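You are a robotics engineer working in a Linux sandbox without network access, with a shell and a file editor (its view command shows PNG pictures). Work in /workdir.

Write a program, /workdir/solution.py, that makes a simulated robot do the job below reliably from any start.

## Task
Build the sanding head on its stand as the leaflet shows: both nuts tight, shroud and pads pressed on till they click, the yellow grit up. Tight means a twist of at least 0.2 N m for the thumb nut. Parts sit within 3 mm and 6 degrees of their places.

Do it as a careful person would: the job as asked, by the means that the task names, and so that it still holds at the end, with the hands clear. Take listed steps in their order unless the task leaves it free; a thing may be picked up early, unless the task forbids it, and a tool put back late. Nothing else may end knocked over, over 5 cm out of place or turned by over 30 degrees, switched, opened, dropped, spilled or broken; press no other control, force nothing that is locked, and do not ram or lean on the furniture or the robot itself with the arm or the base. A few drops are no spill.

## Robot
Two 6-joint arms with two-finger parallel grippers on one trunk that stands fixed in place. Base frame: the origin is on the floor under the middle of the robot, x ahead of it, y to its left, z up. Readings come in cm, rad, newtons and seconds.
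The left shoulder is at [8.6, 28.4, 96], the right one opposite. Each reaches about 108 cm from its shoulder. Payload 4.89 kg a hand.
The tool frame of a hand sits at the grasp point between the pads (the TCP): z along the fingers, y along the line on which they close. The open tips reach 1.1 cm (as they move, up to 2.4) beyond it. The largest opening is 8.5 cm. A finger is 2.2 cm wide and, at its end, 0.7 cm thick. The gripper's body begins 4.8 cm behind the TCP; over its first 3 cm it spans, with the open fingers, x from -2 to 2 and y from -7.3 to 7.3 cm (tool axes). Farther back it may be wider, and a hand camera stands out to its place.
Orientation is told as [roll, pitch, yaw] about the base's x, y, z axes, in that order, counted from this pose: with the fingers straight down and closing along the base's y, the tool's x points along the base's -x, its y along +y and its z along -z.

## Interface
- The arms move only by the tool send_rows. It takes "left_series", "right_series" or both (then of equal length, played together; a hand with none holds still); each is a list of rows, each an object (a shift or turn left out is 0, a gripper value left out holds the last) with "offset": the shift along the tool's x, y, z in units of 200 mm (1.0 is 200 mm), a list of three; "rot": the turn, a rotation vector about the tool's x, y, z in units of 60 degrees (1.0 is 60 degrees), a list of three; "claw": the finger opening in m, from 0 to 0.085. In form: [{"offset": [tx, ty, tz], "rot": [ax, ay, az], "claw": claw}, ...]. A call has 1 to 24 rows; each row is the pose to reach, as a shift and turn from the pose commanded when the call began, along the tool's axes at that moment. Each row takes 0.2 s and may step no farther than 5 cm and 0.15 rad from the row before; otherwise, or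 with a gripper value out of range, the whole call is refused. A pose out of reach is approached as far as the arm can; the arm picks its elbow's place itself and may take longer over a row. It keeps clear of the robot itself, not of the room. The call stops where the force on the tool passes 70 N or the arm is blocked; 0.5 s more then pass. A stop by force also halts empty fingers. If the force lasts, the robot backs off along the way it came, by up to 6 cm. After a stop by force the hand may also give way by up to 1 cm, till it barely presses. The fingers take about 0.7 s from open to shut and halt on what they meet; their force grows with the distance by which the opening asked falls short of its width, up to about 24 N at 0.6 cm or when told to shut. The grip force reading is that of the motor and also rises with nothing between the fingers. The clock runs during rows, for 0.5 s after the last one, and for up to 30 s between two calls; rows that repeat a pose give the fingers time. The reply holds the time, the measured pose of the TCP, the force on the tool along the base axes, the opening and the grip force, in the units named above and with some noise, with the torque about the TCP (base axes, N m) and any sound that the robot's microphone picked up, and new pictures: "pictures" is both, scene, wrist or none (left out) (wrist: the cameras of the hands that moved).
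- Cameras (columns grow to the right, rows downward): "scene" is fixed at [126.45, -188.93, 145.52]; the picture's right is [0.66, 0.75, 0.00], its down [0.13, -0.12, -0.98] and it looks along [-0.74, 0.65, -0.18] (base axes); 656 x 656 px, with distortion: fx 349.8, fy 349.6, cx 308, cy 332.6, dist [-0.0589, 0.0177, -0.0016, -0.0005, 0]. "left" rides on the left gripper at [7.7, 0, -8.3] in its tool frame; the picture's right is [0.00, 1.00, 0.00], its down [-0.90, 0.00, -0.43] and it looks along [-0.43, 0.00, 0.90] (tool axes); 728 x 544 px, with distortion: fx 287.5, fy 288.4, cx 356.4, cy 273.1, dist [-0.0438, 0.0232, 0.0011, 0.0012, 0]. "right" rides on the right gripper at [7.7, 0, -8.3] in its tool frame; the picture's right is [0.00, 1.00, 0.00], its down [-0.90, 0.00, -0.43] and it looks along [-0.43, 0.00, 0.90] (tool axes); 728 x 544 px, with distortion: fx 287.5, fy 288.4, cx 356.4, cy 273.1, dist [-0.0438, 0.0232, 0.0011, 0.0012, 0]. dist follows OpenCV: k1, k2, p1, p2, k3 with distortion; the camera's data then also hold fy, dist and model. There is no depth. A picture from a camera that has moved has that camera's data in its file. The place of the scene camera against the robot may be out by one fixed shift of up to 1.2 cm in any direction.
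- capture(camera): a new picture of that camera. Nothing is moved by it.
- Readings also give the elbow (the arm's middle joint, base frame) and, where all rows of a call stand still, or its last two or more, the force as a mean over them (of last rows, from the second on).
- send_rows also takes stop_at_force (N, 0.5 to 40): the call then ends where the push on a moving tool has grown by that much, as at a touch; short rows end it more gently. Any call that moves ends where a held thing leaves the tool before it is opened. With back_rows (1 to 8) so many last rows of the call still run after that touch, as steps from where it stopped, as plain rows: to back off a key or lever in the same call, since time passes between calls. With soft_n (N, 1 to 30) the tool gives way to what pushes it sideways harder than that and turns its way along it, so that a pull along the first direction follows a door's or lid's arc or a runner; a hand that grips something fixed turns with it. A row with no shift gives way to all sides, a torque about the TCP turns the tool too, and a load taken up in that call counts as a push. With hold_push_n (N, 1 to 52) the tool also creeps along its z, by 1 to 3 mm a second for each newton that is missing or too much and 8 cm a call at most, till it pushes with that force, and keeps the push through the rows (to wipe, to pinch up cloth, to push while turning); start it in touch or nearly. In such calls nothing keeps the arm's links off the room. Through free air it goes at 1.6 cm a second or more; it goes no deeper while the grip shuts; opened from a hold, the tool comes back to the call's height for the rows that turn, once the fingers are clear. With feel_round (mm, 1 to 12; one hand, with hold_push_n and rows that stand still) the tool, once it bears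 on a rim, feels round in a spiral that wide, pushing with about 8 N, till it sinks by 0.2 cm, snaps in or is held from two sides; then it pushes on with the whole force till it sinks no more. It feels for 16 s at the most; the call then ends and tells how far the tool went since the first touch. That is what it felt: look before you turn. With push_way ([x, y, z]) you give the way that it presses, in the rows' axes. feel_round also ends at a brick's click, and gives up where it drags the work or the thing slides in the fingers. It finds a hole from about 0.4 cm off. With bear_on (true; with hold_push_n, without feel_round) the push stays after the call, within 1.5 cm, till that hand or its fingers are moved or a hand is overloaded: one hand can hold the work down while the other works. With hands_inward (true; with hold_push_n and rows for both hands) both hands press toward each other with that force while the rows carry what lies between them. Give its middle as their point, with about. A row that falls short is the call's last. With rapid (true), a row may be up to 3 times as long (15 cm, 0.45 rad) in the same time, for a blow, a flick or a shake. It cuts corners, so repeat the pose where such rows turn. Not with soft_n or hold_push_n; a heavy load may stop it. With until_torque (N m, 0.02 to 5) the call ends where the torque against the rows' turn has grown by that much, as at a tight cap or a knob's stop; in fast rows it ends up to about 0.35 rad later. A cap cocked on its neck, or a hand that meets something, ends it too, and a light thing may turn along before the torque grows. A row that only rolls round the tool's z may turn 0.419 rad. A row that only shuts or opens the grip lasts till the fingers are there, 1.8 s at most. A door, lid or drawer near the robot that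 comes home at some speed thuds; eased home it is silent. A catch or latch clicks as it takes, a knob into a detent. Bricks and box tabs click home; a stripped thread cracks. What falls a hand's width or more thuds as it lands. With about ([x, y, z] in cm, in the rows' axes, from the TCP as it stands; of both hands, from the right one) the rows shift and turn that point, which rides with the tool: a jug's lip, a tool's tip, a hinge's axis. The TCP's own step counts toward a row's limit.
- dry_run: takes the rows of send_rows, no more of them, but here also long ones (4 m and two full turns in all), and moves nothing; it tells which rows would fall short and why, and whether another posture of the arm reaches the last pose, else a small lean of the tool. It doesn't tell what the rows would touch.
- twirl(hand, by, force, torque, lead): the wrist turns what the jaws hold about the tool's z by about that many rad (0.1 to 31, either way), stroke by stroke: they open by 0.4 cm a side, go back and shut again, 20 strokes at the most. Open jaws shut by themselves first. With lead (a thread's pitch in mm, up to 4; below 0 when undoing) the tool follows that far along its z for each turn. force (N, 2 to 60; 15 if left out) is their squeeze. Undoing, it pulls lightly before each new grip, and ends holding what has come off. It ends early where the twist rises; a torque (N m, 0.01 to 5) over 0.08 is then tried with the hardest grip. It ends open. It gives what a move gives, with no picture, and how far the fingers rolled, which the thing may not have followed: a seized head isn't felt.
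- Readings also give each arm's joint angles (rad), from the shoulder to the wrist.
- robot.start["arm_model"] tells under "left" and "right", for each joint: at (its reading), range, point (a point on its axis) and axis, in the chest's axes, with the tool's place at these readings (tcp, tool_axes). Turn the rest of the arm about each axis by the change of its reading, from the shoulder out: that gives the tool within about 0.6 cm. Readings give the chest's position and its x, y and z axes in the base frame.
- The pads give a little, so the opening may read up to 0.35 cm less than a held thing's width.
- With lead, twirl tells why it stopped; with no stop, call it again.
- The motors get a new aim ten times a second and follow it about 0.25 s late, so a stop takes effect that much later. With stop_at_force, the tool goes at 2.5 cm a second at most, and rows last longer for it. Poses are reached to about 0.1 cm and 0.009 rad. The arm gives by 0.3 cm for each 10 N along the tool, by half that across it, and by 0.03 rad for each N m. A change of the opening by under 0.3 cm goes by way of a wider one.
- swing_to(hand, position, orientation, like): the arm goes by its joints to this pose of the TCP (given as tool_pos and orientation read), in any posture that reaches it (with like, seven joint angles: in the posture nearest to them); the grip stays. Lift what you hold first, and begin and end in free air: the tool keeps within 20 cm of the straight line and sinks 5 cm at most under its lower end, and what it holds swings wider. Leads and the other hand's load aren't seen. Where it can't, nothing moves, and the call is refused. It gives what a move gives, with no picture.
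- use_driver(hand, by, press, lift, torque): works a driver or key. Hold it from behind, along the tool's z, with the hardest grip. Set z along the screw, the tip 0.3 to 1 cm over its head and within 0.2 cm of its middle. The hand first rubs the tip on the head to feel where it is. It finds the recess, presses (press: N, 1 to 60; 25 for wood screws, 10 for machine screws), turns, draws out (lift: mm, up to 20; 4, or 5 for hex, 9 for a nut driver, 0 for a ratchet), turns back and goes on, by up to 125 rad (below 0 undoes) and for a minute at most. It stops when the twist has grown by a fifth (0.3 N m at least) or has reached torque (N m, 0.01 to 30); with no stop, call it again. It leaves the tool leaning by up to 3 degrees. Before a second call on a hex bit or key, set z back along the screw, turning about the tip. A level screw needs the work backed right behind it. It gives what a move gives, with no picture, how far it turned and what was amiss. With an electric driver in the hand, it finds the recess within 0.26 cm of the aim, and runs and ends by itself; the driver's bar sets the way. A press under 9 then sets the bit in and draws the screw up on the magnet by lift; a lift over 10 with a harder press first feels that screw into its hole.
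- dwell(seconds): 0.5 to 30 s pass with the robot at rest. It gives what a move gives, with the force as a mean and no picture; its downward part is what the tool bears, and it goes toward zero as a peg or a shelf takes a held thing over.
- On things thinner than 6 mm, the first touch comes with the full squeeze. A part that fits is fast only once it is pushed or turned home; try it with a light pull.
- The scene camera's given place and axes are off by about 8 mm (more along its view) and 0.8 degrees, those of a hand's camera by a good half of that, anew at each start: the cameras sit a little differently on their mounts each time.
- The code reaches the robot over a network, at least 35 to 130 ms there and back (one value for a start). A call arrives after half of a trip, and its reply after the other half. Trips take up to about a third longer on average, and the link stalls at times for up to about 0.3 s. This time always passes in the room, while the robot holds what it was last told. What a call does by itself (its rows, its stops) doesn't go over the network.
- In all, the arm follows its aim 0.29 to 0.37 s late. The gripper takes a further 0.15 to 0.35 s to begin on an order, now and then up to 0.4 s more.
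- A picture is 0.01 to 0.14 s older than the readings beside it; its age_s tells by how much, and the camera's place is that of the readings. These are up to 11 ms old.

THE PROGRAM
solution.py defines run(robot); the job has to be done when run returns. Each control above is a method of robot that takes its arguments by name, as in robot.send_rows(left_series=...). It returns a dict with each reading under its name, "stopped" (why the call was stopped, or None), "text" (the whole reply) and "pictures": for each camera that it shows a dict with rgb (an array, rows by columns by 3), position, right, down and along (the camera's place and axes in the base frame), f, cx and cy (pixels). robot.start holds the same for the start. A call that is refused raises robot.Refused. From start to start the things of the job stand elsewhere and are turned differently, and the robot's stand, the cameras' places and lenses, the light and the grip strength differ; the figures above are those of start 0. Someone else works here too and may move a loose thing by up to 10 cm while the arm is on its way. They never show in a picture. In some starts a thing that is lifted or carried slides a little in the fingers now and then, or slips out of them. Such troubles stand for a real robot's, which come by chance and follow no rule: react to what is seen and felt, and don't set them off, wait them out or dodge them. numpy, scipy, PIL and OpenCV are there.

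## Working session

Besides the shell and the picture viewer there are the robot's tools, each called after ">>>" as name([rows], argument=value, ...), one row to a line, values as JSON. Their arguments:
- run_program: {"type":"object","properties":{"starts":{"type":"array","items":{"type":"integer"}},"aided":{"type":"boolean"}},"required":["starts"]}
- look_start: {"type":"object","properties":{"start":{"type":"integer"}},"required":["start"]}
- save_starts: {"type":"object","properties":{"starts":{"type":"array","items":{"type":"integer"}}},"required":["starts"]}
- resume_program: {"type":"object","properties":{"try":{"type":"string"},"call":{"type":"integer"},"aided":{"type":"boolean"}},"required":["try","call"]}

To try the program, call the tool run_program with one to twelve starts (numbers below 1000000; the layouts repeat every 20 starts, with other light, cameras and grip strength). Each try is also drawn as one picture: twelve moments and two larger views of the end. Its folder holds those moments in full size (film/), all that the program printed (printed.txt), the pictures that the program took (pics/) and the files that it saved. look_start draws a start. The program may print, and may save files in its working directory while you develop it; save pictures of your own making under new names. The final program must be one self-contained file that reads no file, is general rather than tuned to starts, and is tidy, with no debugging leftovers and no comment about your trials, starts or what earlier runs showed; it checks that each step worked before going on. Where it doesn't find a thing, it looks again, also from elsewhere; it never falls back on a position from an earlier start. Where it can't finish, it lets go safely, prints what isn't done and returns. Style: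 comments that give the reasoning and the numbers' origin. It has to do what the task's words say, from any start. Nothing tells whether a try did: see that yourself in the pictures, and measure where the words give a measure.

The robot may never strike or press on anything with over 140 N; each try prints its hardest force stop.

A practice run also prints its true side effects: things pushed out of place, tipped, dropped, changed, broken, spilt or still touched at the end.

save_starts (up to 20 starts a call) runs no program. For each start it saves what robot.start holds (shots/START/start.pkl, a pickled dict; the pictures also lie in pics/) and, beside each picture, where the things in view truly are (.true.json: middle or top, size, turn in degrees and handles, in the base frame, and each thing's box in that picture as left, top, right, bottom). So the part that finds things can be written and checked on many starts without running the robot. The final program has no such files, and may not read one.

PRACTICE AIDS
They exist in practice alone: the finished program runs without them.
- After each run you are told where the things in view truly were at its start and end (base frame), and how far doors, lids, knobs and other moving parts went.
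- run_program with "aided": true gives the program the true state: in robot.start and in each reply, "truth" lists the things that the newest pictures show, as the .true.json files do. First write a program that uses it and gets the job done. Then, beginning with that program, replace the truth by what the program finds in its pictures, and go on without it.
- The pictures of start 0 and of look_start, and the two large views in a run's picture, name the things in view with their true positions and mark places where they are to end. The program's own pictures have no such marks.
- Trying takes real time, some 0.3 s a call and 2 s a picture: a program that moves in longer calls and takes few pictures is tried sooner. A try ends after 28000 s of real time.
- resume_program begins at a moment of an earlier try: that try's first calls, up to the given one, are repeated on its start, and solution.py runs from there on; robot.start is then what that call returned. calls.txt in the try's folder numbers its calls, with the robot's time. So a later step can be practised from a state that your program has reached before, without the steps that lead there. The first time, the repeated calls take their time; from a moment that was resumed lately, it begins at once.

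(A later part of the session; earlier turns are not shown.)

```bash
cd /workdir; cat src/40_arm.py src/50_grips.py
```

```text
# ----------------------------------------------------------------------------------------------
# The arms: kinematics, clearance, paths
# ----------------------------------------------------------------------------------------------

SIGHT = unit([-0.2, 0, 1])  # in the tool's axes: through the middle of the picture's part above the fingers


class Trouble(Exception):
    """A move or a step didn't work out; the caller looks again and retries."""


class NoPath(Trouble):
    """A move couldn't be planned; nothing has moved."""


class Kinematics:
    """Closed-form kinematics of one arm in the posture it starts in (elbow up, wrist forward).

    A posture is (swing of the base, reach and height of the wrist, pitch, side lean, roll).
    Straight lines between two postures stay within reach and within the roll joint's range.
    """

    def __init__(self, model, chest):
        points, axes = np.array(model["point"]), np.array(model["axis"])
        side = axes[1]
        flat = points - np.outer(points @ side, side)
        self.base = chest + points[0]
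        self.upper, self.fore = np.linalg.norm(flat[3] - flat[1]), np.linalg.norm(flat[4] - flat[3])
        self.offset = (points[5] - points[0]) @ side
        self.wrist = abs((points[6] - points[5]) @ axes[5])
        self.tool = abs((np.array(model["tcp"]) - points[5]) @ axes[6])
        self.roll_limit = model["range"][6][1] - 0.08
        # The arm's model holds to 0.6 cm, and a straight elbow follows rows badly.
        self.stretch_limit = self.upper + self.fore - 0.7

    def posture(self, tools):
        tools = np.asarray(tools)
        along = tools[..., :3, 2]
        centre = tools[..., :3, 3] - self.tool * along - self.base
        radius = np.maximum(np.hypot(centre[..., 0], centre[..., 1]), abs(self.offset) + 1)
        swing = np.arctan2(centre[..., 1], centre[..., 0]) - np.arcsin(self.offset / radius)
        ahead, side = self._axes(swing)
        pitch = np.arctan2((along * ahead).sum(-1), -along[..., 2])
        link = np.cos(pitch)[..., None] * ahead + np.sin(pitch)[..., None] * UP
        wrist = centre - self.wrist * link
        x = tools[..., :3, 0]
        roll = np.arctan2((x * np.cross(along, link)).sum(-1), -(x * link).sum(-1))
        return np.stack([swing, (wrist * ahead).sum(-1), wrist[..., 2], pitch,
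                         np.arcsin(np.clip((along * side).sum(-1), -1, 1)), roll], -1)

    @staticmethod
    def _axes(swing):
        zero = np.zeros_like(swing)
        return np.stack([np.cos(swing), np.sin(swing), zero], -1), np.stack([-np.sin(swing), np.cos(swing), zero], -1)

    def _chain(self, postures):
        swing, reach, height, pitch, side_lean, roll = (postures[..., i, None] for i in range(6))
        ahead, side = self._axes(swing[..., 0])
        link = np.cos(pitch) * ahead + np.sin(pitch) * UP
        along = np.cos(side_lean) * np.cross(side, link) + np.sin(side_lean) * side
        x = -np.cos(roll) * link + np.sin(roll) * np.cross(along, link)
        return ahead, side, link, along, x, self.base + reach * ahead + height * UP

    def tool_pose(self, postures):
        _, side, link, along, x, wrist = self._chain(postures)
        tools = np.zeros(postures.shape[:-1] + (4, 4))
        tools[..., :3, 0], tools[..., :3, 1], tools[..., :3, 2], tools[..., 3, 3] = x, np.cross(along, x), along, 1
        tools[..., :3, 3] = wrist + self.offset * side + self.wrist * link + self.tool * along
        return tools

    def links(self, postures):
        """Points along the forearm and the wrist housings, which are 4 cm in radius."""
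        ahead, side, link, along, _, wrist = self._chain(postures)
        stretch = self.stretch(postures)[..., None]
        rise = np.arctan2(postures[..., 2:3], postures[..., 1:2]) + np.arccos(np.clip(
            (self.upper ** 2 + stretch ** 2 - self.fore ** 2) / (2 * self.upper * stretch), -1, 1))
        elbow = self.base + self.upper * (np.cos(rise) * ahead + np.sin(rise) * UP)
        inner = wrist + self.offset * side
        centre = inner + self.wrist * link
        stretches = ((elbow, wrist, 10), (wrist - 0.2 * self.offset * side, inner, 5),
                     (inner - 2 * link, centre, 4), (centre - 2 * along, centre + 8 * along, 4))
        return np.stack([a + (b - a) * t for a, b, n in stretches for t in np.linspace(0, 1, n)], -2)

    @staticmethod
    def stretch(postures):
        return np.hypot(postures[..., 1], postures[..., 2])

    def reaches(self, postures):
        """The limits on pitch, lean and reach keep the hand off the forearm and the trunk."""
        return ((self.stretch(postures) < self.stretch_limit) & (postures[..., 1] > 17)
                & (postures[..., 3] > -0.9) & (postures[..., 3] < 1.3) & (np.abs(postures[..., 4]) < 1.05)
                & (np.abs(postures[..., 5]) < self.roll_limit))


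class Room:
    """What a hand has to keep clear of: the bench, the things on it and the other arm."""

    LINK_RADIUS = 4.6

    def __init__(self, bench_height=-np.inf, things=(), other_arm=None):
        self.bench_height, self.things, self.other_arm = bench_height, things, other_arm

    def distance(self, points, within=4.0):
        """Distance from each point to the nearest thing, capped at `within`."""
        flat = points.reshape(-1, 3)
        result = np.minimum(flat[:, 2] - self.bench_height, within)
        for thing in self.things:
            offset = flat - thing.middle
            near = np.einsum("ij,ij->i", offset, offset) < (thing.shape.reach + within) ** 2
            if near.any():
                result[near] = np.minimum(result[near], thing.distance(flat[near]))
        return result.reshape(points.shape[:-1])

    def body_clearance(self, tools, body):
        """Least clearance, for each tool pose, of points that ride with the tool."""
        return self.distance(body @ tools[:, :3, :3].transpose(0, 2, 1) + tools[:, None, :3, 3]).min(1)

    def link_clearance(self, kinematics, postures):
        links = kinematics.links(postures)
        room = self.distance(links, 4 + self.LINK_RADIUS).min(1) - self.LINK_RADIUS
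        hand = np.concatenate([links, kinematics.tool_pose(postures)[:, None, :3, 3]], 1)
        # Hands with their cameras are up to 10 cm in radius; 19 cm between the arms' lines leaves room.
        arms = np.linalg.norm(hand[:, :, None] - self.other_arm, axis=-1).min((1, 2)) - 19
        return np.minimum(room, arms)


class Arm:
    """One arm. Beside the measured pose it keeps the commanded one, from which rows count."""

    def __init__(self, robot, hand, sounds):
        self.robot, self.hand, self.reading = robot, hand, robot.start
        self.kinematics = Kinematics(robot.start["arm_model"][hand], np.array(robot.start["chest position"]))
        self.commanded = self.measured
        self.sounds = sounds
        self.held = None  # a Thing whose pose is in the tool frame
        self.camera = Camera(robot.start["pictures"][hand], self.measured)
        self.home = pose(FINGERS_DOWN, (38, 52 if hand == "left" else -52, 108))  # out of the other arm's way

    def read(self, name):
        return np.array(self.reading[f"{self.hand}_{name}"], float)

    @property
    def measured(self):
        return pose(Rotation.from_euler("xyz", self.read("orientation")).as_matrix() @ FINGERS_DOWN,
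                    self.read("tool_pos"))

    @property
    def opening(self):
        return float(self.read("finger_gap"))

    @property
    def posture(self):
        return self.kinematics.posture(self.commanded)

    def spine(self, tool):
        return np.vstack([self.kinematics.links(self.kinematics.posture(tool)), tool[:3, 3]])

    def body(self, opening=None):
        """Surface points of the hand and of what it holds, in the tool frame."""
        points = hand_at(self.opening if opening is None else opening).skin
        return np.vstack([points, carry(self.held.at, self.held.shape.skin)]) if self.held else points

    def send(self, tools, openings=None, bound=False, **options):
        """One call of send_rows through these tool poses. Returns why it stopped, or None.

        `bound` tells that the hand isn't free to reach its aim, since it grips something fitted.
        """
        rows = []
        for i, tool in enumerate(tools):
            step = inverse(self.commanded) @ tool
            rows.append({"offset": (step[:3, 3] / 20).tolist(), "rot": (turn_vector(step) / (np.pi / 3)).tolist()})
            if openings is not None:
                rows[-1]["claw"] = float(np.clip(np.broadcast_to(openings, len(tools))[i], 0, 8.5)) / 100
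        self.reading = self.robot.send_rows(**{f"{self.hand}_series": rows}, **options)
        if self.reading.get("heard"):
            self.sounds.append(str(self.reading["heard"]))
        # The joints stick up to 0.1 cm off their aim, and more after a long move. Counting the next
        # rows from near the measured pose takes most of that out without chasing its scatter.
        # A bound hand would only wind up its force that way.
        self.commanded = between(tools[-1], self.measured, 1 if self.reading["stopped"] else 0 if bound else 0.7)
        return self.reading["stopped"]

    def follow(self, tools, opening=None, **options):
        for first in range(0, len(tools), 24):
            stopped = self.send(tools[first:first + 24], opening, **options)
            if stopped:
                return stopped
        return None

    def line(self, goal, step=4.0, opening=None, **options):
        """A straight move at `step` cm a row."""
        start = self.commanded
        distance, angle = gap_between(start, goal)
        count = max(1, int(np.ceil(max(distance / step, angle / 0.13))))
        return self.follow([between(start, goal, (i + 1) / count) for i in range(count)], opening, **options)

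    def set_opening(self, opening):
        self.send([self.commanded], opening)

    def rest(self):
        """Stand still for a moment. Returns the mean force on the tool."""
        self.send([self.commanded] * 3)
        return self.read("mean force")

    def aimed(self, rotation, target, distance):
        """The tool pose, so turned, that has the target in full view at that distance from the camera."""
        return pose(rotation, target - rotation @ (self.camera.mount[:3, 3] + distance * SIGHT))

    def look(self):
        return View(self.camera, self.robot.capture(camera=self.hand)["pictures"][self.hand], self.opening)

    def rows_between(self, a, b):
        """Postures from a to b in steps that keep within a row's limits of 5 cm and 0.15 rad."""
        parts = np.linspace(0, 1, 9)[:, None]
        tools = self.kinematics.tool_pose(a + parts * (b - a))
        distance = np.linalg.norm(np.diff(tools[:, :3, 3], axis=0), axis=1).max()
        cosine = (np.einsum("nij,nij->n", tools[1:, :3, :3], tools[:-1, :3, :3]).min() - 1) / 2
        count = max(1, int(np.ceil(8 * max(distance / 4.6, np.arccos(min(cosine, 1)) / 0.135))))
        return a + np.linspace(0, 1, count + 1)[1:, None] * (b - a)

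    def clearance(self, room, postures, body):
        tools = self.kinematics.tool_pose(postures)
        return np.minimum(room.body_clearance(tools, body), room.link_clearance(self.kinematics, postures))

    def raised(self, posture, rise):
        """The posture `rise` higher, drawn in where the arm would otherwise be too short."""
        result = posture + [0, 0, rise, 0, 0, 0]
        limit = self.kinematics.stretch_limit - 0.3
        result[1] = min(result[1], np.sqrt(max(limit ** 2 - result[2] ** 2, 400)))
        return result

    def plan(self, goal, room, body, margin):
        """Corners of the shortest clear path among a family of lifts and detours, or None.

        The margin covers the corners that the lagging arm cuts. Straight above its ends, a path
        may be as near to things as they are.
        """
        start, end = self.posture, self.kinematics.posture(goal)
        ends = self.clearance(room, np.array([start, end]), body)
        paths = [[start, end]]
        for rise in (3, 6, 10, 15, 21):
            up, over = self.raised(start, rise), self.raised(end, rise)
            top = max(start[2], end[2]) + rise - 3
            level = [self.raised(p, top - p[2]) for p in (start, end)]
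            paths += [[start, up, end], [start, over, end], [start, up, over, end], [start, *level, end]]
            near = (level[0] + level[1]) / 2
            near[1] = min(start[1], end[1], 60) - 15
            turned = [np.r_[level[i][:3], level[1 - i][3:]] for i in (0, 1)]
            paths += [[start, level[0], near, level[1], end], [start, level[0], turned[0], level[1], end],
                      [start, level[0], turned[1], level[1], end]]
        paths = [[b for a, b in zip([None] + path, path) if a is None or np.abs(a - b).max() > 1e-6] for path in paths]
        legs = [[self.rows_between(a, b) for a, b in zip(path, path[1:])] or [end[None]] for path in paths]
        for index in np.argsort([sum(len(leg) + 1 for leg in path) for path in legs], kind="stable"):
            rows = np.vstack([start] + legs[index])
            probes = np.vstack([rows[1:], (rows[1:] + rows[:-1]) / 2])
            tools, needed = self.kinematics.tool_pose(probes), np.full(len(probes), margin)
            for tool, room_there in zip(self.kinematics.tool_pose(np.array([start, end])), ends):
                swept = (tools - tool) @ [[8, 0], [0, 0], [-8, 0], [1, 1]]  # the camera's way and the TCP's
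                needed = np.minimum(needed, room_there - 0.1 + 0.25 * np.linalg.norm(swept[:, :2], axis=1).max(1))
            if (self.clearance(room, probes, body) >= needed).all():
                return legs[index]
        return None

    def travel(self, goal, room, opening=None):
        """Go to the goal by a clear path and come to rest there."""
        body = self.body() if opening is None else np.vstack([self.body(), self.body(opening)])
        legs = self.plan(goal, room, body, 1.8) or self.plan(goal, room, body, 1.0)
        if legs is None:
            raise NoPath(f"no clear path for the {self.hand} hand")
        # Each leg's last row is repeated, so that the arm catches up before it turns off or takes a picture.
        rows = np.vstack([np.vstack([leg, leg[-1]]) for leg in legs])
        stopped = self.follow(list(self.kinematics.tool_pose(rows)), opening)
        distance, angle = gap_between(self.measured, goal)
        if stopped or distance > 1 or angle > 0.06:
            raise Trouble(f"the {self.hand} hand didn't arrive: {stopped or 'it fell short'}")


# ----------------------------------------------------------------------------------------------
# Choosing a hand, a grip and a place
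# ----------------------------------------------------------------------------------------------

# Each part's width between the pads, the height of the middle of the faces that they grip, and the
# height of the fingertips in a straight grip. The tips are as low as the part's seat lets them be.
Handling = collections.namedtuple("Handling", "width band tips")
HANDLING = {PLATE: Handling(5.0, 0.6, 0.25), BUFFER: Handling(2.2, 1.1, 0.6), MOTOR: Handling(5.8, 5.3, 4.6),
            NUT: Handling(2.55, 1.05, 0.55), FAN: Handling(4.5, 0.65, 0.2), SHROUD: Handling(5.95, 1.3, 0.7),
            BACKING: Handling(5.8, 0.75, 0.25), ABRASIVE: Handling(5.8, 0.5, 0.2)}
JAW_PLAY = 1.5  # the jaws open this much wider than the part
TWIST = np.pi / 4  # how far the hand swings to either side when it turns a nut


def standoff(shape):
    """From this far back along the fingers, their tips are well above the part."""
    return max(4.5, shape.height - HANDLING[shape].tips + 1.5)


def grips_of(part, straight):
    """Tool poses that grip the part, and what each costs.

    A straight grip has the fingers along the part's axis. The others are pitched about the line
    between the pads, to reach a part that lies on its side or far away.
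    """
    width, band, tips = HANDLING[part.shape]
    frame, axis = part.at[:3, :3], part.at[:3, 2]
    if part.shape.round:  # begin with the pads level
        frame = turn_onto(UP, axis) @ turn(UP * np.arctan2(axis[1], axis[0]) * (lean(part.at) > 0.15))
    yaws = np.arange(24) * np.pi / 12 if part.shape.round or part.shape is MOTOR else (0, np.pi)
    pitches = [0] if straight else np.radians(np.arange(-180, 180, 10))
    depths = (band - tips, band - tips - 0.2) if straight else (1.2, 0.8, 0.4)
    tools, costs = [], []
    for yaw, pitch, depth in itertools.product(yaws, pitches, depths):
        rotation = frame @ turn(UP * yaw) @ turn([0, pitch, 0]) @ FINGERS_DOWN
        # Pads on a slope would push the part away as they close.
        if rotation[2, 2] < -0.5 and (straight or abs(rotation[2, 1]) < 0.3):
            tools.append(pose(rotation, carry(part.at, UP * band) + rotation[:, 2] * (depth - tip_reach(width))))
            # With the motor's ears across the pads, the camera looks down through one of their holes.
            costs.append(2 * (depths[0] - depth) + (0.5 * abs(np.sin(yaw)) if part.shape is MOTOR else 0))
    return np.reshape(tools, (-1, 4, 4)), np.array(costs)


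class Planner:
    """Rates tool poses by reach and clearance, and picks the best."""

    def __init__(self, bench, arms):
        self.bench, self.arms = bench, arms
        self.active = arms[0]  # the arm at work; it goes home before the other one begins

    def room(self, arm, but=None, floor=0.0):
        """What the arm has to keep clear of; `floor` raises the bench, for loose parts that may have been moved."""
        other, = (other for other in self.arms if other is not arm)
        return Room(self.bench.height + floor, [self.bench.board, *self.bench.things(but)],
                    other.spine(other.home if other is self.active else other.commanded))

    def appraise(self, arm, tools, shape, but=None, back=4.0, twists=(0,), least=0.05):
        """The cost of gripping or letting go at each of the poses; infinite where it can't be done."""
        width = HANDLING[shape].width
        stations = [spin(twist) for twist in twists] + [shift(0, 0, -way) for way in (back / 3, 2 * back / 3, back)]
        postures = arm.kinematics.posture(tools[:, None] @ stations)
        costs = np.where(arm.kinematics.reaches(postures).all(1), 0.0, np.inf)
        costs += (np.arccos(np.clip(-tools[:, 2, 2], -1, 1)) + 0.06 * np.abs(postures[:, 0, 5]) ** 2
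                  + 0.08 * np.maximum(arm.kinematics.stretch(postures[:, -1]) - arm.kinematics.stretch_limit + 8, 0))
        room, opened = self.room(arm, but), hand_at(width + JAW_PLAY).skin
        body = np.vstack([opened, hand_at(width).skin[hand_at(width).skin[:, 2] > -2]])
        # The bench and the head are known to 0.1 cm, and the fingertips have to come that near. The
        # other things are known less well, and any room to spare is welcome.
        head = [thing for thing in self.bench.head if thing is not but]
        close = Room(self.bench.height, [Thing(BOARD_WITH_MARGIN, self.bench.board.at), *head])
        loose = Room(things=[thing for thing in self.bench.things(but) if thing not in head])
        for i, station in enumerate(stations):
            live = np.flatnonzero(costs < np.inf)
            if len(live):
                near, spare = (space.body_clearance(tools[live] @ station, body) for space in (close, loose))
                clear = (near > least) & (spare > 0.3) & (room.link_clearance(arm.kinematics, postures[live, i]) > 0.5)
                if but and i == 0:
                    clear &= Room(things=[but]).body_clearance(tools[live], opened) > 0.1
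                costs[live] += np.where(clear, np.maximum(1.5 - spare, 0) / len(stations) * 2, np.inf)
        return costs

    def best_place(self, arm, held, places, but=None, roll=None):
        """The cost and the tool pose of the best of the places for a part that is held like this."""
        poses, costs, back = places(held)
        tools = np.array(poses) @ inverse(held.at)
        postures = arm.kinematics.posture(tools)
        costs = costs + 0.15 * np.abs(postures[:, 5] - (arm.posture[5] if roll is None else roll))
        order = np.argsort(np.where(arm.kinematics.reaches(postures) & (tools[:, 2, 2] < -0.4), costs, np.inf))[:48]
        # A part already in hand may sit a little deeper than planned; the stop by force takes care of that.
        costs = costs[order] + self.appraise(arm, tools[order], held.shape, but, back, least=-0.25 if held is arm.held else 0.05)
        return costs.min(), tools[order[costs.argmin()]]

    def best_grip(self, part, straight, places, shunned=()):
        """The arm and the tool pose with which to take the part to one of the places, or None."""
        tools, grip_costs = grips_of(part, straight)
        best, least = None, np.inf
        for arm in self.arms if len(tools) else ():
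            costs = grip_costs + self.appraise(arm, tools, part.shape, part, standoff(part.shape))
            for i in np.flatnonzero(costs < np.inf):
                costs[i] += sum(1.5 * max(1 - np.arccos(min(abs(tools[i, :3, 1] @ failed[:3, 1]), 1)), 0)
                                for failed in shunned if gap_between(failed, tools[i])[0] < 3)
                costs[i] += 0.15 * gap_between(arm.commanded, tools[i])[1] if arm is self.active else 0.8
            for i in np.argsort(costs)[:25]:
                if costs[i] < least:
                    held = Thing(part.shape, inverse(tools[i]) @ part.at)
                    cost = costs[i] + self.best_place(arm, held, places, part, arm.kinematics.posture(tools[i])[5])[0]
                    if cost < least:
                        best, least = (arm, tools[i]), cost
        return best

    def rests(self, part):
        """Free places on the board to set the part down, as a function of how it is held.

        It is to stand upright. One that is upside down may be left on its side, or leaning so far
        that it falls the right way up.
        """
        grid = np.array([(u, v, 0.5) for u in range(-25, 26, 2) for v in range(-9, 10, 2)])
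        spots = carry(self.bench.board.at, grid)
        others = Room(things=self.bench.things(but=part))
        free = np.minimum(others.distance(spots, 14), min(part.shape.reach, 5) + 5) - 0.02 * np.linalg.norm(spots[:, :2], axis=1)
        chosen = []
        for i in np.argsort(-free):
            if len(chosen) < 4 and all(np.linalg.norm(grid[i] - grid[j]) > 7 for j in chosen):
                chosen.append(i)
        tilts = {0: 0, np.pi: 0} if part.shape.either_way else {0: 0}
        if lean(part.at) > 1.9 and not part.shape.either_way:
            tilts.update({1.1: 3, -1.1: 3, np.pi / 2: 4, -np.pi / 2: 4})

        def places(held):
            poses, costs = [], []
            for (tilt, cost), yaw, i in itertools.product(tilts.items(), np.arange(12) * np.pi / 6, chosen):
                # The line between the pads stays level.
                line = held.at[1, :3] * [1, 1, 0]
                rotation = turn(UP * yaw) @ turn(unit(line) * tilt)
                points = (held.shape.skin - held.shape.middle) @ rotation.T
                middle = np.r_[spots[i, :2], self.bench.board.at[2, 3] - points[:, 2].min()]
                if others.distance(points[::3] + middle).min() > 1:
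                    poses.append(pose(rotation, middle - rotation @ held.shape.middle))
                    costs.append(cost + 0.3 * (free[chosen[0]] - free[i]))
            return poses or [np.eye(4)], np.array(costs or [np.inf]), 4.0
        return places

    def vantage(self, arm, target, distance, near, eyes):
        """Clear tool poses from which the arm's camera sees the target, with their costs, the best first.

        They should be close to the pose `near`, and see the target from other sides than `eyes` did.
        """
        tilts = [np.eye(3)] + [turn(tilt * np.array([np.cos(way), np.sin(way), 0]))
                               for tilt in (0.3, 0.6, 0.9) for way in np.arange(8) * np.pi / 4]
        rotations = [tilt @ turn(UP * yaw) @ FINGERS_DOWN for tilt in tilts for yaw in np.arange(12) * np.pi / 6]
        tools = np.array([arm.aimed(rotation, target, distance) for rotation in rotations])
        postures, room = arm.kinematics.posture(tools), self.room(arm, floor=3)
        sights = tools[:, :3, :3] @ SIGHT
        costs = (0.4 * np.abs(postures - arm.kinematics.posture(near))[:, 3:].sum(1) + 2 * (1 + sights[:, 2])
                 + sum(4 * np.maximum(0.5 - np.arccos(np.clip(sights @ unit(target - eye), -1, 1)), 0) for eye in eyes))
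        # The line of sight mustn't pass through anything but what lies at the target.
        lines = target - sights[:, None] * np.arange(4, distance)[:, None]
        around = Room(things=[thing for thing in room.things if thing.distance(target[None])[0] > 0.5])
        costs += 3 * (around.distance(lines).min(1) < 0.8)
        order = [i for i in np.argsort(costs) if arm.kinematics.reaches(postures[i])][:60]
        clear = arm.clearance(room, postures[order], arm.body()) > 2 if order else []
        return [(costs[i], tools[i]) for i, free in zip(order, clear) if free]
```

```bash
cd /workdir; sed -n 1,290p src/60_job.py
```

```text
# ----------------------------------------------------------------------------------------------
# The job
# ----------------------------------------------------------------------------------------------

# The leaflet's steps. `place` is the part's seat on its support. `entry` is how far above that it
# meets the pins, studs or spindle that it has to fit, and `rest` how high it stays when merely laid
# on. `push` (N) is what its support bears: the bare plate tips under about 3 N on a stud's end, and
# under 8 N with the motor on it. `finish` is what makes the part fast.
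Step = collections.namedtuple("Step", "shape support place entry rest push finish")
STEPS = (Step(PLATE, STAND, (0, 0, 4.0), 1.0, 0, 8, None),
         *(Step(BUFFER, PLATE, (x, 0, 1.2), 4.5, 0, 2.5, None) for x in (STUD, -STUD)),
         Step(MOTOR, PLATE, (0, 0, 1.6), 2.3, 0, 4, None),
         *(Step(NUT, PLATE, (x, 0, 4.2), 1.5, 0.7, 4, "tighten") for x in (STUD, -STUD)),
         Step(FAN, MOTOR, (0, 0, 7.8), 2.05, 0, 4, None),
         Step(SHROUD, MOTOR, (0, 0, 7.0), 0.8, 0.2, 6, "press"),
         Step(BACKING, MOTOR, (0, 0, 9.8), 1.0, 0.1, 6, "press"),
         Step(ABRASIVE, BACKING, (0, 0, 1.5), 0.1, 0, 3, "press"))

THREAD_PITCH = 0.125
TIGHT = 0.2  # N m, as asked
TORQUE_NOISE = 0.02
# Where a part may have to go, from where it was seen to belong. With the holes' play and the ends'
# chamfers, it goes on from within about 0.09 cm.
OFFSETS = np.array([(x, y, 0) for x in range(-20, 21) for y in range(-20, 21)]) * 0.02
CAPTURE = 0.09
# The calibrating views of the stand, in its axes: distance, the hand's heading, and its tilt (degrees).
STAND_VIEWS = ((24, 25, (22, 0, 0)), (24, 25, (0, 25, 0)), (20, 90, (0, 0, 0)), (24, 155, (0, -25, 0)), (24, 155, (22, 0, 0)))


class Stuck(Exception):
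    """A step has failed too often."""


class Job:
    def __init__(self, robot):
        self.robot, self.sounds = robot, []
        self.arms = [Arm(robot, hand, self.sounds) for hand in HANDS]
        self.bench = self.planner = None
        self.floor = 12.5  # how high over the bench unknown things may reach: the motor on the board
        self.focus = None  # where the trouble was, till it has been looked into
        self.shunned = []  # grips that have failed
        self.undone = [f"fit {'and ' + step.finish + ' ' if step.finish else ''}the {step.shape.name}" for step in STEPS]

    @property
    def arm(self):
        return self.planner.active

    # -- Moving and looking ------------------------------------------------------------------------

    def go(self, arm, goal, opening=None):
        if arm is not self.arm:
            self.go(self.arm, self.arm.home)
            self.planner.active = arm
        arm.travel(goal, self.planner.room(arm, floor=self.floor), opening)

    def look_at(self, target, distance, eyes=(), arm=None, near=None):
        """A picture of the target from another side than those of `eyes`."""
        options = [(cost + 1.5 * (candidate is not (arm or self.arm)), candidate, tool)
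                   for candidate in ([self.arm] if self.arm.held else self.arms) for cost, tool in
                   self.planner.vantage(candidate, target, distance, candidate.commanded if near is None else near, eyes)[:4]]
        for _, candidate, tool in sorted(options, key=lambda option: option[0]):
            try:
                self.go(candidate, tool)
                return candidate.look()
            except NoPath:
                continue
        raise Trouble("no hand can get a view of the place")

    def locate_stand(self):
        """Find the stand in the first pictures, or else from higher up. Returns the views."""
        views = [View(arm.camera, self.robot.start["pictures"][arm.hand], arm.opening) for arm in self.arms]
        lookouts = [(arm, other, (x, y * side, 116)) for x, y in ((52, 22), (35, 35), (68, 22))
                    for arm, other, side in ((*self.arms, 1), (*self.arms[::-1], -1))]
        while not (stand := find_stand(views)):
            if not lookouts:
                raise Stuck("the stand isn't to be seen")
            arm, other, place = lookouts.pop(0)
            # Nothing is known of the bench yet, so the hand stays as high as it began.
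            arm.travel(pose(FINGERS_DOWN, place), Room(arm.measured[2, 3] - 5, (), other.spine(other.commanded)))
            views.append(arm.look())
        self.bench = Bench(stand)
        self.bench.leaflet = Thing(LEAFLET_ANYWHERE, stand.at @ shift(0, 16, -BOARD_THICKNESS) @ LEAFLET_LEAN)
        self.planner = Planner(self.bench, self.arms)
        return views

    def survey(self):
        """Look over the bench with both hands, calibrate their cameras on the stand, and find the parts."""
        far, close = self.locate_stand(), []
        frame, cameras = self.bench.stand.at, [arm.camera for arm in self.arms]
        for arm, side in zip(self.arms[::-1], (1, -1)):
            plan = [(far, (side * u, -3, 0), 37, 90, (12, 0, 0)) for u in (27, 8)]
            for views, target, distance, yaw, tilt in plan + [(close, (0, 0, 3), *view) for view in STAND_VIEWS[::-side]]:
                rotation = frame[:3, :3] @ turn(np.radians(tilt)) @ turn(UP * np.radians(yaw)) @ FINGERS_DOWN
                tool = arm.aimed(rotation, carry(frame, target), distance)
                if arm.kinematics.reaches(arm.kinematics.posture(tool)):
                    with contextlib.suppress(NoPath):
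                        self.go(arm, tool)
                        views.append(arm.look())
        # The mounts' errors shift the stand by up to 20 pixels in the close views, so the far ones go first.
        upright, views = (3, 3, 3, 1e-4, 1e-4, 0.5), far + close
        stand, = adjust([self.bench.stand], far, upright, COARSE, cameras=cameras)
        stand, = adjust([stand], views, upright, (14, 12, 10, 8, 6, 5, 4, 3, 3, 2, 2, 2), cameras=cameras)
        if agreement(stand, close) < LIKELY:
            raise Trouble("the views of the stand don't agree")
        shunned, self.bench = self.bench.leaflet, Bench(stand)
        self.planner.bench = self.bench
        self.bench.leaflet = self.bench.locate_leaflet(views) or shunned
        self.bench.take_stock(views)
        # The parts lie all over the pictures, and so pin down how the cameras are turned.
        parts = [part for part in self.bench.loose if part.quality > SURE]
        fits = adjust([stand, *parts], views, [upright] + [(1, 1, 1, 0.02, 0.02, 0.1)] * len(parts), (4, 3, 2, 2),
                      [self.bench.leaflet], cameras=cameras)
        for thing, fit in zip([stand, *parts], fits):
            thing.at = fit.at
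        self.bench.board.at, self.bench.height = stand.at, stand.at[2, 3] - BOARD_THICKNESS
        if self.bench.missing():
            self.take_stock()
        self.floor = 2.5  # the low parts, should one have been moved

    def take_stock(self, near=None):
        """Look afresh for what is missing: about the place `near`, then all over the bench, then more closely."""
        board, views = self.bench.board.at, []
        rounds = [[(carry(board, (u, 0, 0)), 35) for u in (-28, -10, 10, 28)],
                  [(carry(board, (u, v * np.sign(u + 1), 0)), 27) for u in (-30, -15, 0, 15, 30) for v in (-12, 12)]]
        for spots in ([[(near, 25)] * 3] if near is not None else []) + rounds:
            for spot, distance in spots:
                with contextlib.suppress(Trouble):
                    eyes = [view.at[:3, 3] for view in views] if spots[0][0] is near else []
                    views.append(self.look_at(spot, distance, eyes))
            if views:
                self.bench.take_stock(views)
            if not self.bench.missing():
                return

    def find_head(self):
        """The head isn't where it was: look for it from two sides, well above it."""
        views = [self.look_at(self.bench.stand.middle, 32)]
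        views.append(self.look_at(self.bench.stand.middle, 32, [views[0].at[:3, 3]]))
        held = [Thing(self.arm.held.shape, view.tool @ self.arm.held.at) for view in views if self.arm.held]
        if not (self.bench.measure_head(views, held) or self.bench.find_head(views, held)):
            raise Trouble("the stand and its parts aren't to be seen")

    # -- Taking and setting down -------------------------------------------------------------------

    def take(self, part, straight, places):
        """Look at the part closely, grip it and lift it. Tells whether there was a grip to be had."""
        shape, self.focus = part.shape, part.middle
        opening, back = HANDLING[shape].width + JAW_PLAY, shift(0, 0, -standoff(shape))
        views = []
        for _ in range(5):
            choice = self.planner.best_grip(part, straight, places, self.shunned)
            if choice is None:
                return False
            arm, tool = choice
            distance, angle = gap_between(arm.commanded, tool @ back)
            if len(views) > 1 and arm is self.arm and distance < 1.2 and angle < 0.3:
                break
            if views:
                self.go(arm, tool @ back, opening)
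                views.append(arm.look())
            else:
                eye = carry(tool @ back, arm.camera.mount[:3, 3])
                views.append(self.look_at(part.middle, 17 + shape.reach / 2, [eye], arm, tool))
            if not self.bench.confirm(part, views[-3:]):
                self.bench.loose.remove(part)
                raise Trouble(f"the {shape.name} isn't where it was")
        else:
            raise Trouble(f"the views of the {shape.name} don't agree")
        self.shunned.append(tool)
        self.close_in(tool, shape)
        arm.set_opening(0)
        if not self.grips(shape):
            width = arm.opening
            self.let_go(shape)
            raise Trouble(f"the fingers shut to {width:.1f} cm, not on the {shape.name}")
        self.bench.loose.remove(part)
        arm.held = Thing(shape, inverse(arm.measured) @ part.at)
        arm.held.at[1, 3] -= carry(arm.held.at, UP * HANDLING[shape].band)[1]  # the pads have centred it
        if straight:
            self.see_hold(arm.look(), False)
        self.shunned.pop()
        self.lift()
        return True

    def close_in(self, tool, shape):
        """From the standoff, slide the open fingers over the part, in stages that let the arm's aim settle."""
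        self.arm.line(tool @ shift(0, 0, -standoff(shape)), opening=HANDLING[shape].width + JAW_PLAY)
        for back, pace in ((1.5, 0.5), (0.5, 0.3), (0, 0.2)):
            stopped = self.arm.line(tool @ shift(0, 0, -back), pace, stop_at_force=4)
            if stopped and gap_between(self.arm.measured, tool)[0] > 0.3:
                self.arm.line(tool @ shift(0, 0, -standoff(shape)), 1.0)
                raise Trouble(f"a finger met something by the {shape.name}")

    def grips(self, shape):
        """The pads give by up to 0.35 cm."""
        return -0.45 < self.arm.opening - HANDLING[shape].width < 0.3

    def check_grip(self):
        if not self.grips(self.arm.held.shape):
            raise Trouble(f"the {self.arm.held.shape.name} has slipped out")

    def see_hold(self, view, carried):
        """Find how the part sits in the fingers.

        One picture tells its distance only by its size, and poorly. So its depth between the
        fingers is kept as it was gripped, unless the picture shows that it has slid.
        """
        held, axes = self.arm.held, view.tool[:3, :3]
        guess = Thing(held.shape, view.tool @ held.at)
        spinning = 0.27 if held.shape is FAN else 0.1 if held.shape is MOTOR else 0
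        fit = recognise(guess, [view], [], (0.4, 0.15, 0, 0, 0.05, spinning), (0.3, 0.1, 1e-3, 0.01, 0.02, 0.02), axes)
        if carried and (np.linalg.norm(fit.middle - guess.middle) > 0.1 or fit.quality < 0.8 * held.quality):
            slid = recognise(guess, [view], [], (1, 0.15, 1, 0, 0.4, spinning), (0.5, 0.1, 0.5, 0.01, 0.2, 0.02), axes)
            fit = slid if slid.quality > 0.95 * fit.quality else fit
        if fit.quality < 0.2:
            raise Trouble(f"the {held.shape.name} can't be made out in the fingers")
        held.at, held.quality = inverse(view.tool) @ fit.at, fit.quality

    def lift(self):
        """Raise the hand till what it holds is off whatever it sat on."""
        arm, room = self.arm, self.planner.room(self.arm)
        points = carry(arm.commanded @ arm.held.at, arm.held.shape.skin)
        rise = next((rise for rise in range(3, 9) if room.distance(points + UP * rise).min() > 1.2), 9)
        postures = arm.kinematics.posture(moved(arm.commanded, UP * rise))
        goal = arm.kinematics.tool_pose(arm.raised(postures, 0))
        stopped = arm.line(goal, 0.5, stop_at_force=14)  # well over the heaviest part's 5.3 N
        self.check_grip()
        if stopped:
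            raise Trouble(f"the {arm.held.shape.name} is caught")

    def let_go(self, shape):
        self.arm.held = None
        self.arm.set_opening(HANDLING[shape].width + JAW_PLAY)
        self.arm.line(self.arm.commanded @ shift(0, 0, -standoff(shape)), 1.5)

    def set_down(self):
        """Stand the held part on a free place of the board, and look where it has come to rest."""
        arm, held = self.arm, self.arm.held
        cost, tool = self.planner.best_place(arm, held, self.planner.rests(Thing(held.shape, arm.commanded @ held.at)))
        if cost == np.inf:
            raise Trouble(f"there is no room to set the {held.shape.name} down")
        self.go(arm, moved(tool, UP * 3))
        self.check_grip()
        for height, pace in ((0.8, 0.4), (-1, 0.1)):
            if arm.line(moved(tool, UP * height), pace, stop_at_force=4):
                break
        part = Thing(held.shape, tool @ held.at)
        self.let_go(held.shape)
        self.bench.loose.append(part)
        self.focus = part.middle
        if not self.bench.confirm(part, [self.look_at(part.middle, 20)]):
            self.bench.loose.remove(part)
            self.take_stock(self.focus)

    def stage(self, part):
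        if not self.take(part, False, self.planner.rests(part)):
            self.bench.loose.remove(part)  # its pose may have been misread, so it is searched for afresh
            raise Trouble(f"no hand can get at the {part.shape.name}")
        self.set_down()

    def draw_near(self):
        """Fetch parts that only a slanting hand can reach, while the head isn't yet in the forearm's way."""
        for part in list(self.bench.loose):
            tools = grips_of(part, True)[0] @ shift(0, 0, -standoff(part.shape))
            if lean(part.at) < 0.6 and not any(arm.kinematics.reaches(arm.kinematics.posture(tools)).any()
                                               for arm in self.arms):
                self.stage(part)

    # -- Fitting -----------------------------------------------------------------------------------

    def seat(self, step):
        support, = (thing for thing in self.bench.head if thing.shape is step.support)
        return support.at @ shift(*step.place)

    def hover(self, step):
        """How far above its seat the part is clear of all that it has to go over."""
        seat = self.seat(step)[:3, 3]
        points = np.vstack([carry(thing.at, thing.shape.skin) for thing in self.bench.head]) - seat
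        return points[np.hypot(*points[:, :2].T) < step.shape.reach + 1, 2].max() + 1.3

    def seats(self, step):
        """The poses in which the part is on its seat, in the planner's form."""
        def places(held):
            seat = moved(self.seat(step), UP * step.rest)
            yaws = np.arange(24) * np.pi / 12 if step.shape.round else (0, np.pi)
            poses = np.array([seat @ spin(yaw) for yaw in yaws])
            # The camera should look past the motor at a nut's stud, not through it.
            eyes = (poses @ inverse(held.at) @ shift(8, 0, 0))[:, :2, 3] - self.bench.stand.at[:2, 3]
```

```bash
cd /workdir; sed -n 291,540p src/60_job.py; cat dev/t_cal2.py; cat dev/fake.py; cat dev/ed.py
```

```text
            costs = 0.2 * np.maximum(14 - np.linalg.norm(eyes, axis=1), 0) * (step.shape is NUT)
            return poses, costs, self.hover(step) + 1
        return places

    def fit(self, step):
        """Fetch the step's part, put it on its seat, let go, and see that it sits there."""
        for _ in range(4):
            if not any(part.shape is step.shape for part in self.bench.loose):
                self.take_stock()
            parts = [part for part in self.bench.loose if part.shape is step.shape]
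            if not parts:
                raise Trouble(f"no {step.shape.name} is to be found")
            parts.sort(key=lambda part: lean(part.at) + 0.01 * np.linalg.norm(part.middle - self.seat(step)[:3, 3]))
            if any(self.take(part, True, self.seats(step)) for part in parts):
                break
            self.stage(parts[0])
        else:
            raise Trouble(f"the {step.shape.name} can't be gripped straight")
        self.sounds.clear()
        self.insert(step, self.line_up(step))
        placed = self.arm.measured @ self.arm.held.at
        self.let_go(step.shape)
        seat = self.seat(step)
        part = Thing(step.shape, moved(seat @ spin(heading(placed) - heading(seat)), UP * step.rest))
        self.inspect(step, part, step.rest)
        self.bench.fitted.append(part)

    def line_up(self, step):
        """Bring the part over its seat, and measure both in one picture. Returns the tool's pose for the seat."""
        arm = self.arm
        for looks in range(4):
            cost, tool = self.planner.best_place(arm, arm.held, self.seats(step))
            if cost == np.inf:
                raise Trouble(f"the {step.shape.name} can't be fitted as it is held")
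            above = moved(tool, UP * (self.hover(step) - step.rest))
            distance, angle = gap_between(arm.commanded, above)
            if looks and distance < 0.6 and angle < 0.08:
                return moved(tool, -UP * step.rest)
            self.go(arm, above)
            self.focus = self.seat(step)[:3, 3]
            self.check_grip()
            view = arm.look()
            self.see_hold(view, True)
            if not self.bench.measure_head([view], [Thing(step.shape, view.tool @ arm.held.at)]):
                self.find_head()
        raise Trouble(f"the {step.shape.name} keeps shifting in the fingers")

    def insert(self, step, tool):
        """Lower the part lightly. Where it meets a rim or a shoulder, lift it and try the next likeliest spot."""
        arm, aim, ledge = self.arm, tool, np.inf

        def height():
            return arm.measured[2, 3] - tool[2, 3]

        def nearness(spot, radius):
            return np.exp(-0.5 * (np.linalg.norm(OFFSETS - spot, axis=1) / radius) ** 2)

        # Short rows at the entry, since a stop takes effect 0.3 s late.
        stages = ((step.entry + 0.9, 0.35), (step.entry + 0.25, 0.2), (step.entry - 0.55, 0.07), (step.rest - 0.05, 0.12))
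        chances = nearness(0, 0.08) + 0.1 * nearness(0, 0.2)
        for _ in range(24):
            arm.line(moved(aim, UP * height()), bound=height() < step.entry)
            blocked = any(arm.line(moved(aim, UP * level), pace, bound=level < step.entry, stop_at_force=step.push)
                          for level, pace in stages if step.rest - 0.1 < level < height() - 0.1)
            self.check_grip()
            if not blocked or height() < step.rest + 0.3:
                return
            spot = (arm.measured - tool)[:3, 3] * (1, 1, 0)
            if height() < min(ledge - 0.1, step.entry - 0.1):  # it has gone further than before, so this is near the mark
                chances = nearness(spot, CAPTURE)
            ledge = min(ledge, height())
            chances *= 1 - 0.85 * nearness(spot, 0.7 * CAPTURE)
            aim = moved(tool, OFFSETS[chances.argmax()])
            arm.line(moved(arm.commanded, UP * 0.6), bound=True)
        if ledge > step.entry - 0.5:  # one that is well on may yet slide home when it is let go
            arm.line(moved(tool, UP * self.hover(step)), 1.0)
            raise Trouble(f"the {step.shape.name} doesn't go on")

    def inspect(self, step, part, rest):
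        """See from two sides that the part is on its seat, at most `rest` above it, and measure the head anew."""
        self.focus = part.middle
        views = [self.arm.look()]
        views.append(self.look_at(part.middle, 15 + part.shape.reach, [views[0].at[:3, 3]]))
        self.bench.measure_head(views, [] if part in self.bench.fitted else [part])
        others, seat = self.bench.things(but=part), self.seat(step)
        fit = recognise(part, views, others, (0.2, 0.2, 0.7, 0, 0, 0.27 * (part.shape is FAN)), (0.2, 0.2, 1, 1e-4, 1e-4, 0.05))
        aside, above = np.linalg.norm((fit.at - seat)[:2, 3]), (fit.at - seat)[2, 3]
        askew = 0 if part.shape.round else abs(np.sin(heading(fit.at) - heading(seat)))
        if fit.quality > LIKELY and aside < 0.28 and -0.25 < above < rest + 0.22 and askew < 0.07:
            part.at = moved(fit.at, UP * (min(max(above, 0), rest) - above))
            return
        if part in self.bench.fitted:
            if fit.quality > LIKELY:
                raise Trouble(f"the {part.shape.name} stands {above:.2f} cm high and {aside:.2f} cm aside")
            self.bench.fitted.remove(part)
        fit = recognise(part, views, others)
        if fit.quality > LIKELY:
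            self.bench.loose.append(fit)
        raise Trouble(f"the {part.shape.name} isn't on its seat")

    def come_over(self, part, tool_at, opening, twists=(0,)):
        """Bring a hand over the fitted part, its pads closing across the head, and check the head's place from there.

        `tool_at` is the height of the TCP over the part's foot. Returns the tool's pose for that.
        """
        def tools():
            return np.array([pose(self.bench.stand.at[:3, :3] @ turn(UP * yaw) @ FINGERS_DOWN, part.at[:3, 3] + UP * tool_at)
                             for yaw in (0, np.pi)])

        for _ in range(2):
            cost, arm, i = min(((cost + 0.8 * (arm is not self.arm), arm, i) for arm in self.arms for i, cost in enumerate(
                self.planner.appraise(arm, tools(), part.shape, part, standoff(part.shape), twists))), key=lambda o: o[0])
            if cost == np.inf:
                raise Trouble(f"no hand can get at the {part.shape.name}")
            self.go(arm, moved(tools()[i], UP * standoff(part.shape)), opening)
            if self.bench.measure_head([arm.look()]):
                return tools()[i]
            self.find_head()
        raise Trouble("the head isn't where it was")

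    def tighten(self, step):
        """Run the nut down in quarter turns till it is tight.

        The plate merely lies on the stand, so the hand corrects its place only while it is open.
        """
        nut, (width, _, tips) = self.bench.fitted[-1], HANDLING[NUT]
        tool = self.come_over(nut, tips + tip_reach(width), width + JAW_PLAY, (0, -TWIST, TWIST))
        self.close_in(tool, NUT)
        arm, lowest = self.arm, tool[2, 3] - (nut.at - self.seat(step))[2, 3]
        advance, torques = THREAD_PITCH * TWIST / np.pi, []
        for _ in range(40):  # the thread takes about 23 strokes
            angle = turn_vector(inverse(tool) @ arm.commanded)[2]
            back = [tool @ spin(turned) for turned in np.linspace(angle, -TWIST, 6)]
            arm.send([arm.commanded] + back + back[-1:], width + 0.8)
            start = arm.commanded
            rows = [start @ shift(0, 0, advance * part) @ spin(2 * TWIST * part) for part in np.linspace(0, 1, 9)]
            seated = arm.send(rows, 0, bound=True, until_torque=TIGHT)
            if not self.grips(NUT):
                break
            if seated:
                torques.append(self.twist_up())
                # The pads slip at 0.3 to 0.4 N m on the nut's flats, but at little over 0.2 on its corners.
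                if max(torques) > TIGHT + 4 * TORQUE_NOISE or sum(torque > TIGHT + TORQUE_NOISE for torque in torques) > 2:
                    self.let_go(NUT)
                    self.inspect(step, nut, 0)
                    print(f"nut twisted to {max(torques):.2f} N m")
                    return
            tool[:2, 3] += 0.005 * np.clip(arm.read("force")[:2], -4, 4)  # towards the stud's axis
            tool[2, 3] = max(tool[2, 3] - advance, lowest)
        self.let_go(NUT)
        self.inspect(step, nut, step.rest)
        raise Trouble("the nut doesn't get tight")

    def twist_up(self):
        """Turn on in steps of a degree till the nut is well tight or the pads slip. Returns the torque read at rest."""
        arm, torques = self.arm, []
        narrowest = arm.opening
        while len(torques) < 10 and arm.opening < narrowest + 0.07:
            arm.send([arm.commanded @ spin(0.02)] * 2, bound=True)
            torques.append(arm.read("wrist_torque")[2])
            narrowest = min(narrowest, arm.opening)
            if torques[-1] > TIGHT + 5 * TORQUE_NOISE or len(torques) > 4 and max(torques) < 0.12:
                break
        return max(torques)

    def clicked(self):
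        heard = " ".join(self.sounds)
        return heard.rfind("snap") > heard.rfind("pop")

    def press(self, step):
        """Push the part home with the fingertips, harder each time, till it clicks."""
        part = self.bench.fitted[-1]
        if not self.clicked():
            opening = 5.0 if part.shape is SHROUD else 2.0  # on the shroud's rim, or near a pad's middle
            tool, arm = self.come_over(part, part.shape.height + tip_reach(opening), opening), self.arm
            for force in (12, 20, 30):
                arm.line(moved(tool, UP * 0.4), 0.5)
                arm.line(moved(tool, -UP * 1.6), 0.08, stop_at_force=force)
                if self.clicked():
                    break
            arm.line(moved(tool, UP * 6), 1.0)
            if not self.clicked():
                raise Trouble(f"the {part.shape.name} doesn't click")
            self.inspect(step, part, 0)
        part.at[2, 3] = self.seat(step)[2, 3]

    # -- Seeing it through -------------------------------------------------------------------------

    def recover(self):
        """Get the hand free and empty, and look afresh where the trouble was."""
        arm = self.arm
        if arm.held and not self.grips(arm.held.shape):
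            self.focus = np.r_[arm.measured[:2, 3], self.bench.height]
            arm.held = None
        if arm.held:
            self.lift()
            self.set_down()
        else:
            self.take_stock(self.focus)

    def persist(self, action, *arguments):
        """Try an action up to eight times."""
        for attempt in range(8):
            try:
                if attempt and self.planner:
                    self.recover()
                return action(*arguments)
            except (Trouble, self.robot.Refused) as trouble:
                print(f"trouble: {trouble}")
        raise Stuck("it has failed eight times")

    def complete(self, index, step):
        if len(self.bench.fitted) == index:
            self.fit(step)
        if step.finish:
            getattr(self, step.finish)(step)

    def build(self):
        self.persist(self.survey)
        with contextlib.suppress(Stuck):
            self.persist(self.draw_near)
        for index, step in enumerate(STEPS):
            self.persist(self.complete, index, step)
            print("done:", self.undone.pop(0))

    def withdraw(self):
        """Put down what is still held, and take the hands away."""
        if self.planner:
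            with contextlib.suppress(Trouble, self.robot.Refused):
                if self.arm.held:
                    self.set_down()
            with contextlib.suppress(Trouble, self.robot.Refused):
                self.go(self.arm, self.arm.home)


def run(robot):
    job = Job(robot)
    try:
        job.build()
    except Stuck as reason:
        print(f"Giving up: {reason}. Not done: {', '.join(job.undone)}.")
    finally:
        job.withdraw()
exec(open('/workdir/dev/lib.py').read())
def survey_set(d):
    cams={}; V=[]
    for f in sorted(glob.glob(d+'/v*.pkl'))[:16]:
        r=load(f)
        if len(r['state'])>2: break
        pic=r['pic']; pic['rgb']=cv2.imdecode(pic['rgb'],1)
        if r['hand'] not in cams:
            c=cams[r['hand']]=Camera.__new__(Camera); c.mount,c.correction,c.wood_hues=r['mount'],np.zeros(6),[]
        V.append(View(cams[r['hand']],pic,r['gap']))
    v,B,h,tr=replay(d.split('/')[-1],len(V)+1)
    return cams,V,B
if __name__=='__main__':
  for d in ['/workdir/runs/'+x for x in ('012_start6','012_start12','013_start0','013_start2')]:
    cams,V,B=survey_set(d); cl=list(cams.values()); up=(3,3,3,1e-4,1e-4,.5); out=[]
    far=[v for v in V if np.linalg.norm(v.at[:3,3]-B.stand.middle)>33]
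    for bevel in (.15,.1,.05,.2,.3):
        STAND.bevel=bevel
        for c in cl: c.correction=np.zeros(6)
        s,=adjust([B.stand],far,up,COARSE,cameras=cl)
        s,=adjust([s],V,up,(14,12,10,8,6,5,4,3,3,2,2,2),cameras=cl); z0=s.at[2,3]-75.2; c0=cams['left'].correction.copy(); a=agreement(s,V)
        parts=[p for p in B.loose]
        f=adjust([s,*parts],V,[up]+[(1,1,1,.02,.02,.1)]*len(parts),(4,3,2,2),[B.leaflet],cameras=cl)
        print(d[-8:],bevel,'z %.3f -> %.3f'%(z0,f[0].at[2,3]-75.2),'agree %.3f'%a,c0,cams['left'].correction)
# kinematic stand-in for the robot: follows rows exactly, no pictures
exec(open('/workdir/dev/lib.py').read())
class Fake:
    class Refused(Exception): pass
    def __init__(s, n):
        s.start = load(f'/workdir/shots/{n}/start.pkl'); s.r = dict(s.start); s.r['stopped'] = None
        s.start['truth'] = json.load(open(f'/workdir/shots/{n}/pics/000_left.true.json'))['things']
    def send_rows(s, **kw):
        for h in HANDS:
            rows = kw.get(h + '_series')
            if not rows: continue
            P = pose(Rotation.from_euler('xyz', s.r[h + '_orientation']).as_matrix() @ FINGERS_DOWN, s.r[h + '_tool_pos']); last = P
            for row in rows:
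                Q = P @ pose(turn(np.array(row['rot']) * np.pi / 3), np.array(row['offset']) * 20)
                d, a = gap_between(last, Q); assert d <= 5 and a <= .15, (d, a); last = Q
            s.r = dict(s.r); s.r[h + '_tool_pos'] = Q[:3, 3]; s.r[h + '_orientation'] = Rotation.from_matrix(Q[:3, :3] @ FINGERS_DOWN).as_euler('xyz'); s.r['clock'] += .2 * len(rows) + .6
        return s.r
    def capture(s, camera): return {'pictures': {camera: None}}
def sub(path, old, new):
    p='/workdir/'+path; s=open(p).read()
    assert s.count(old)==1, (path, s.count(old), old[:60])
    open(p,'w').write(s.replace(old,new))
def between(path, first, last, new):
    """replace from the start of `first` up to (not including) `last`"""
    p='/workdir/'+path; s=open(p).read()
    assert s.count(first)==1, (path, s.count(first), first[:60])
    i=s.index(first); j=s.index(last,i+len(first)) if last else len(s)
    open(p,'w').write(s[:i]+new+s[j:])
V,B,A,G,J,S='src/30_vision.py','src/35_bench.py','src/40_arm.py','src/50_grips.py','src/60_job.py','src/20_shapes.py'
```

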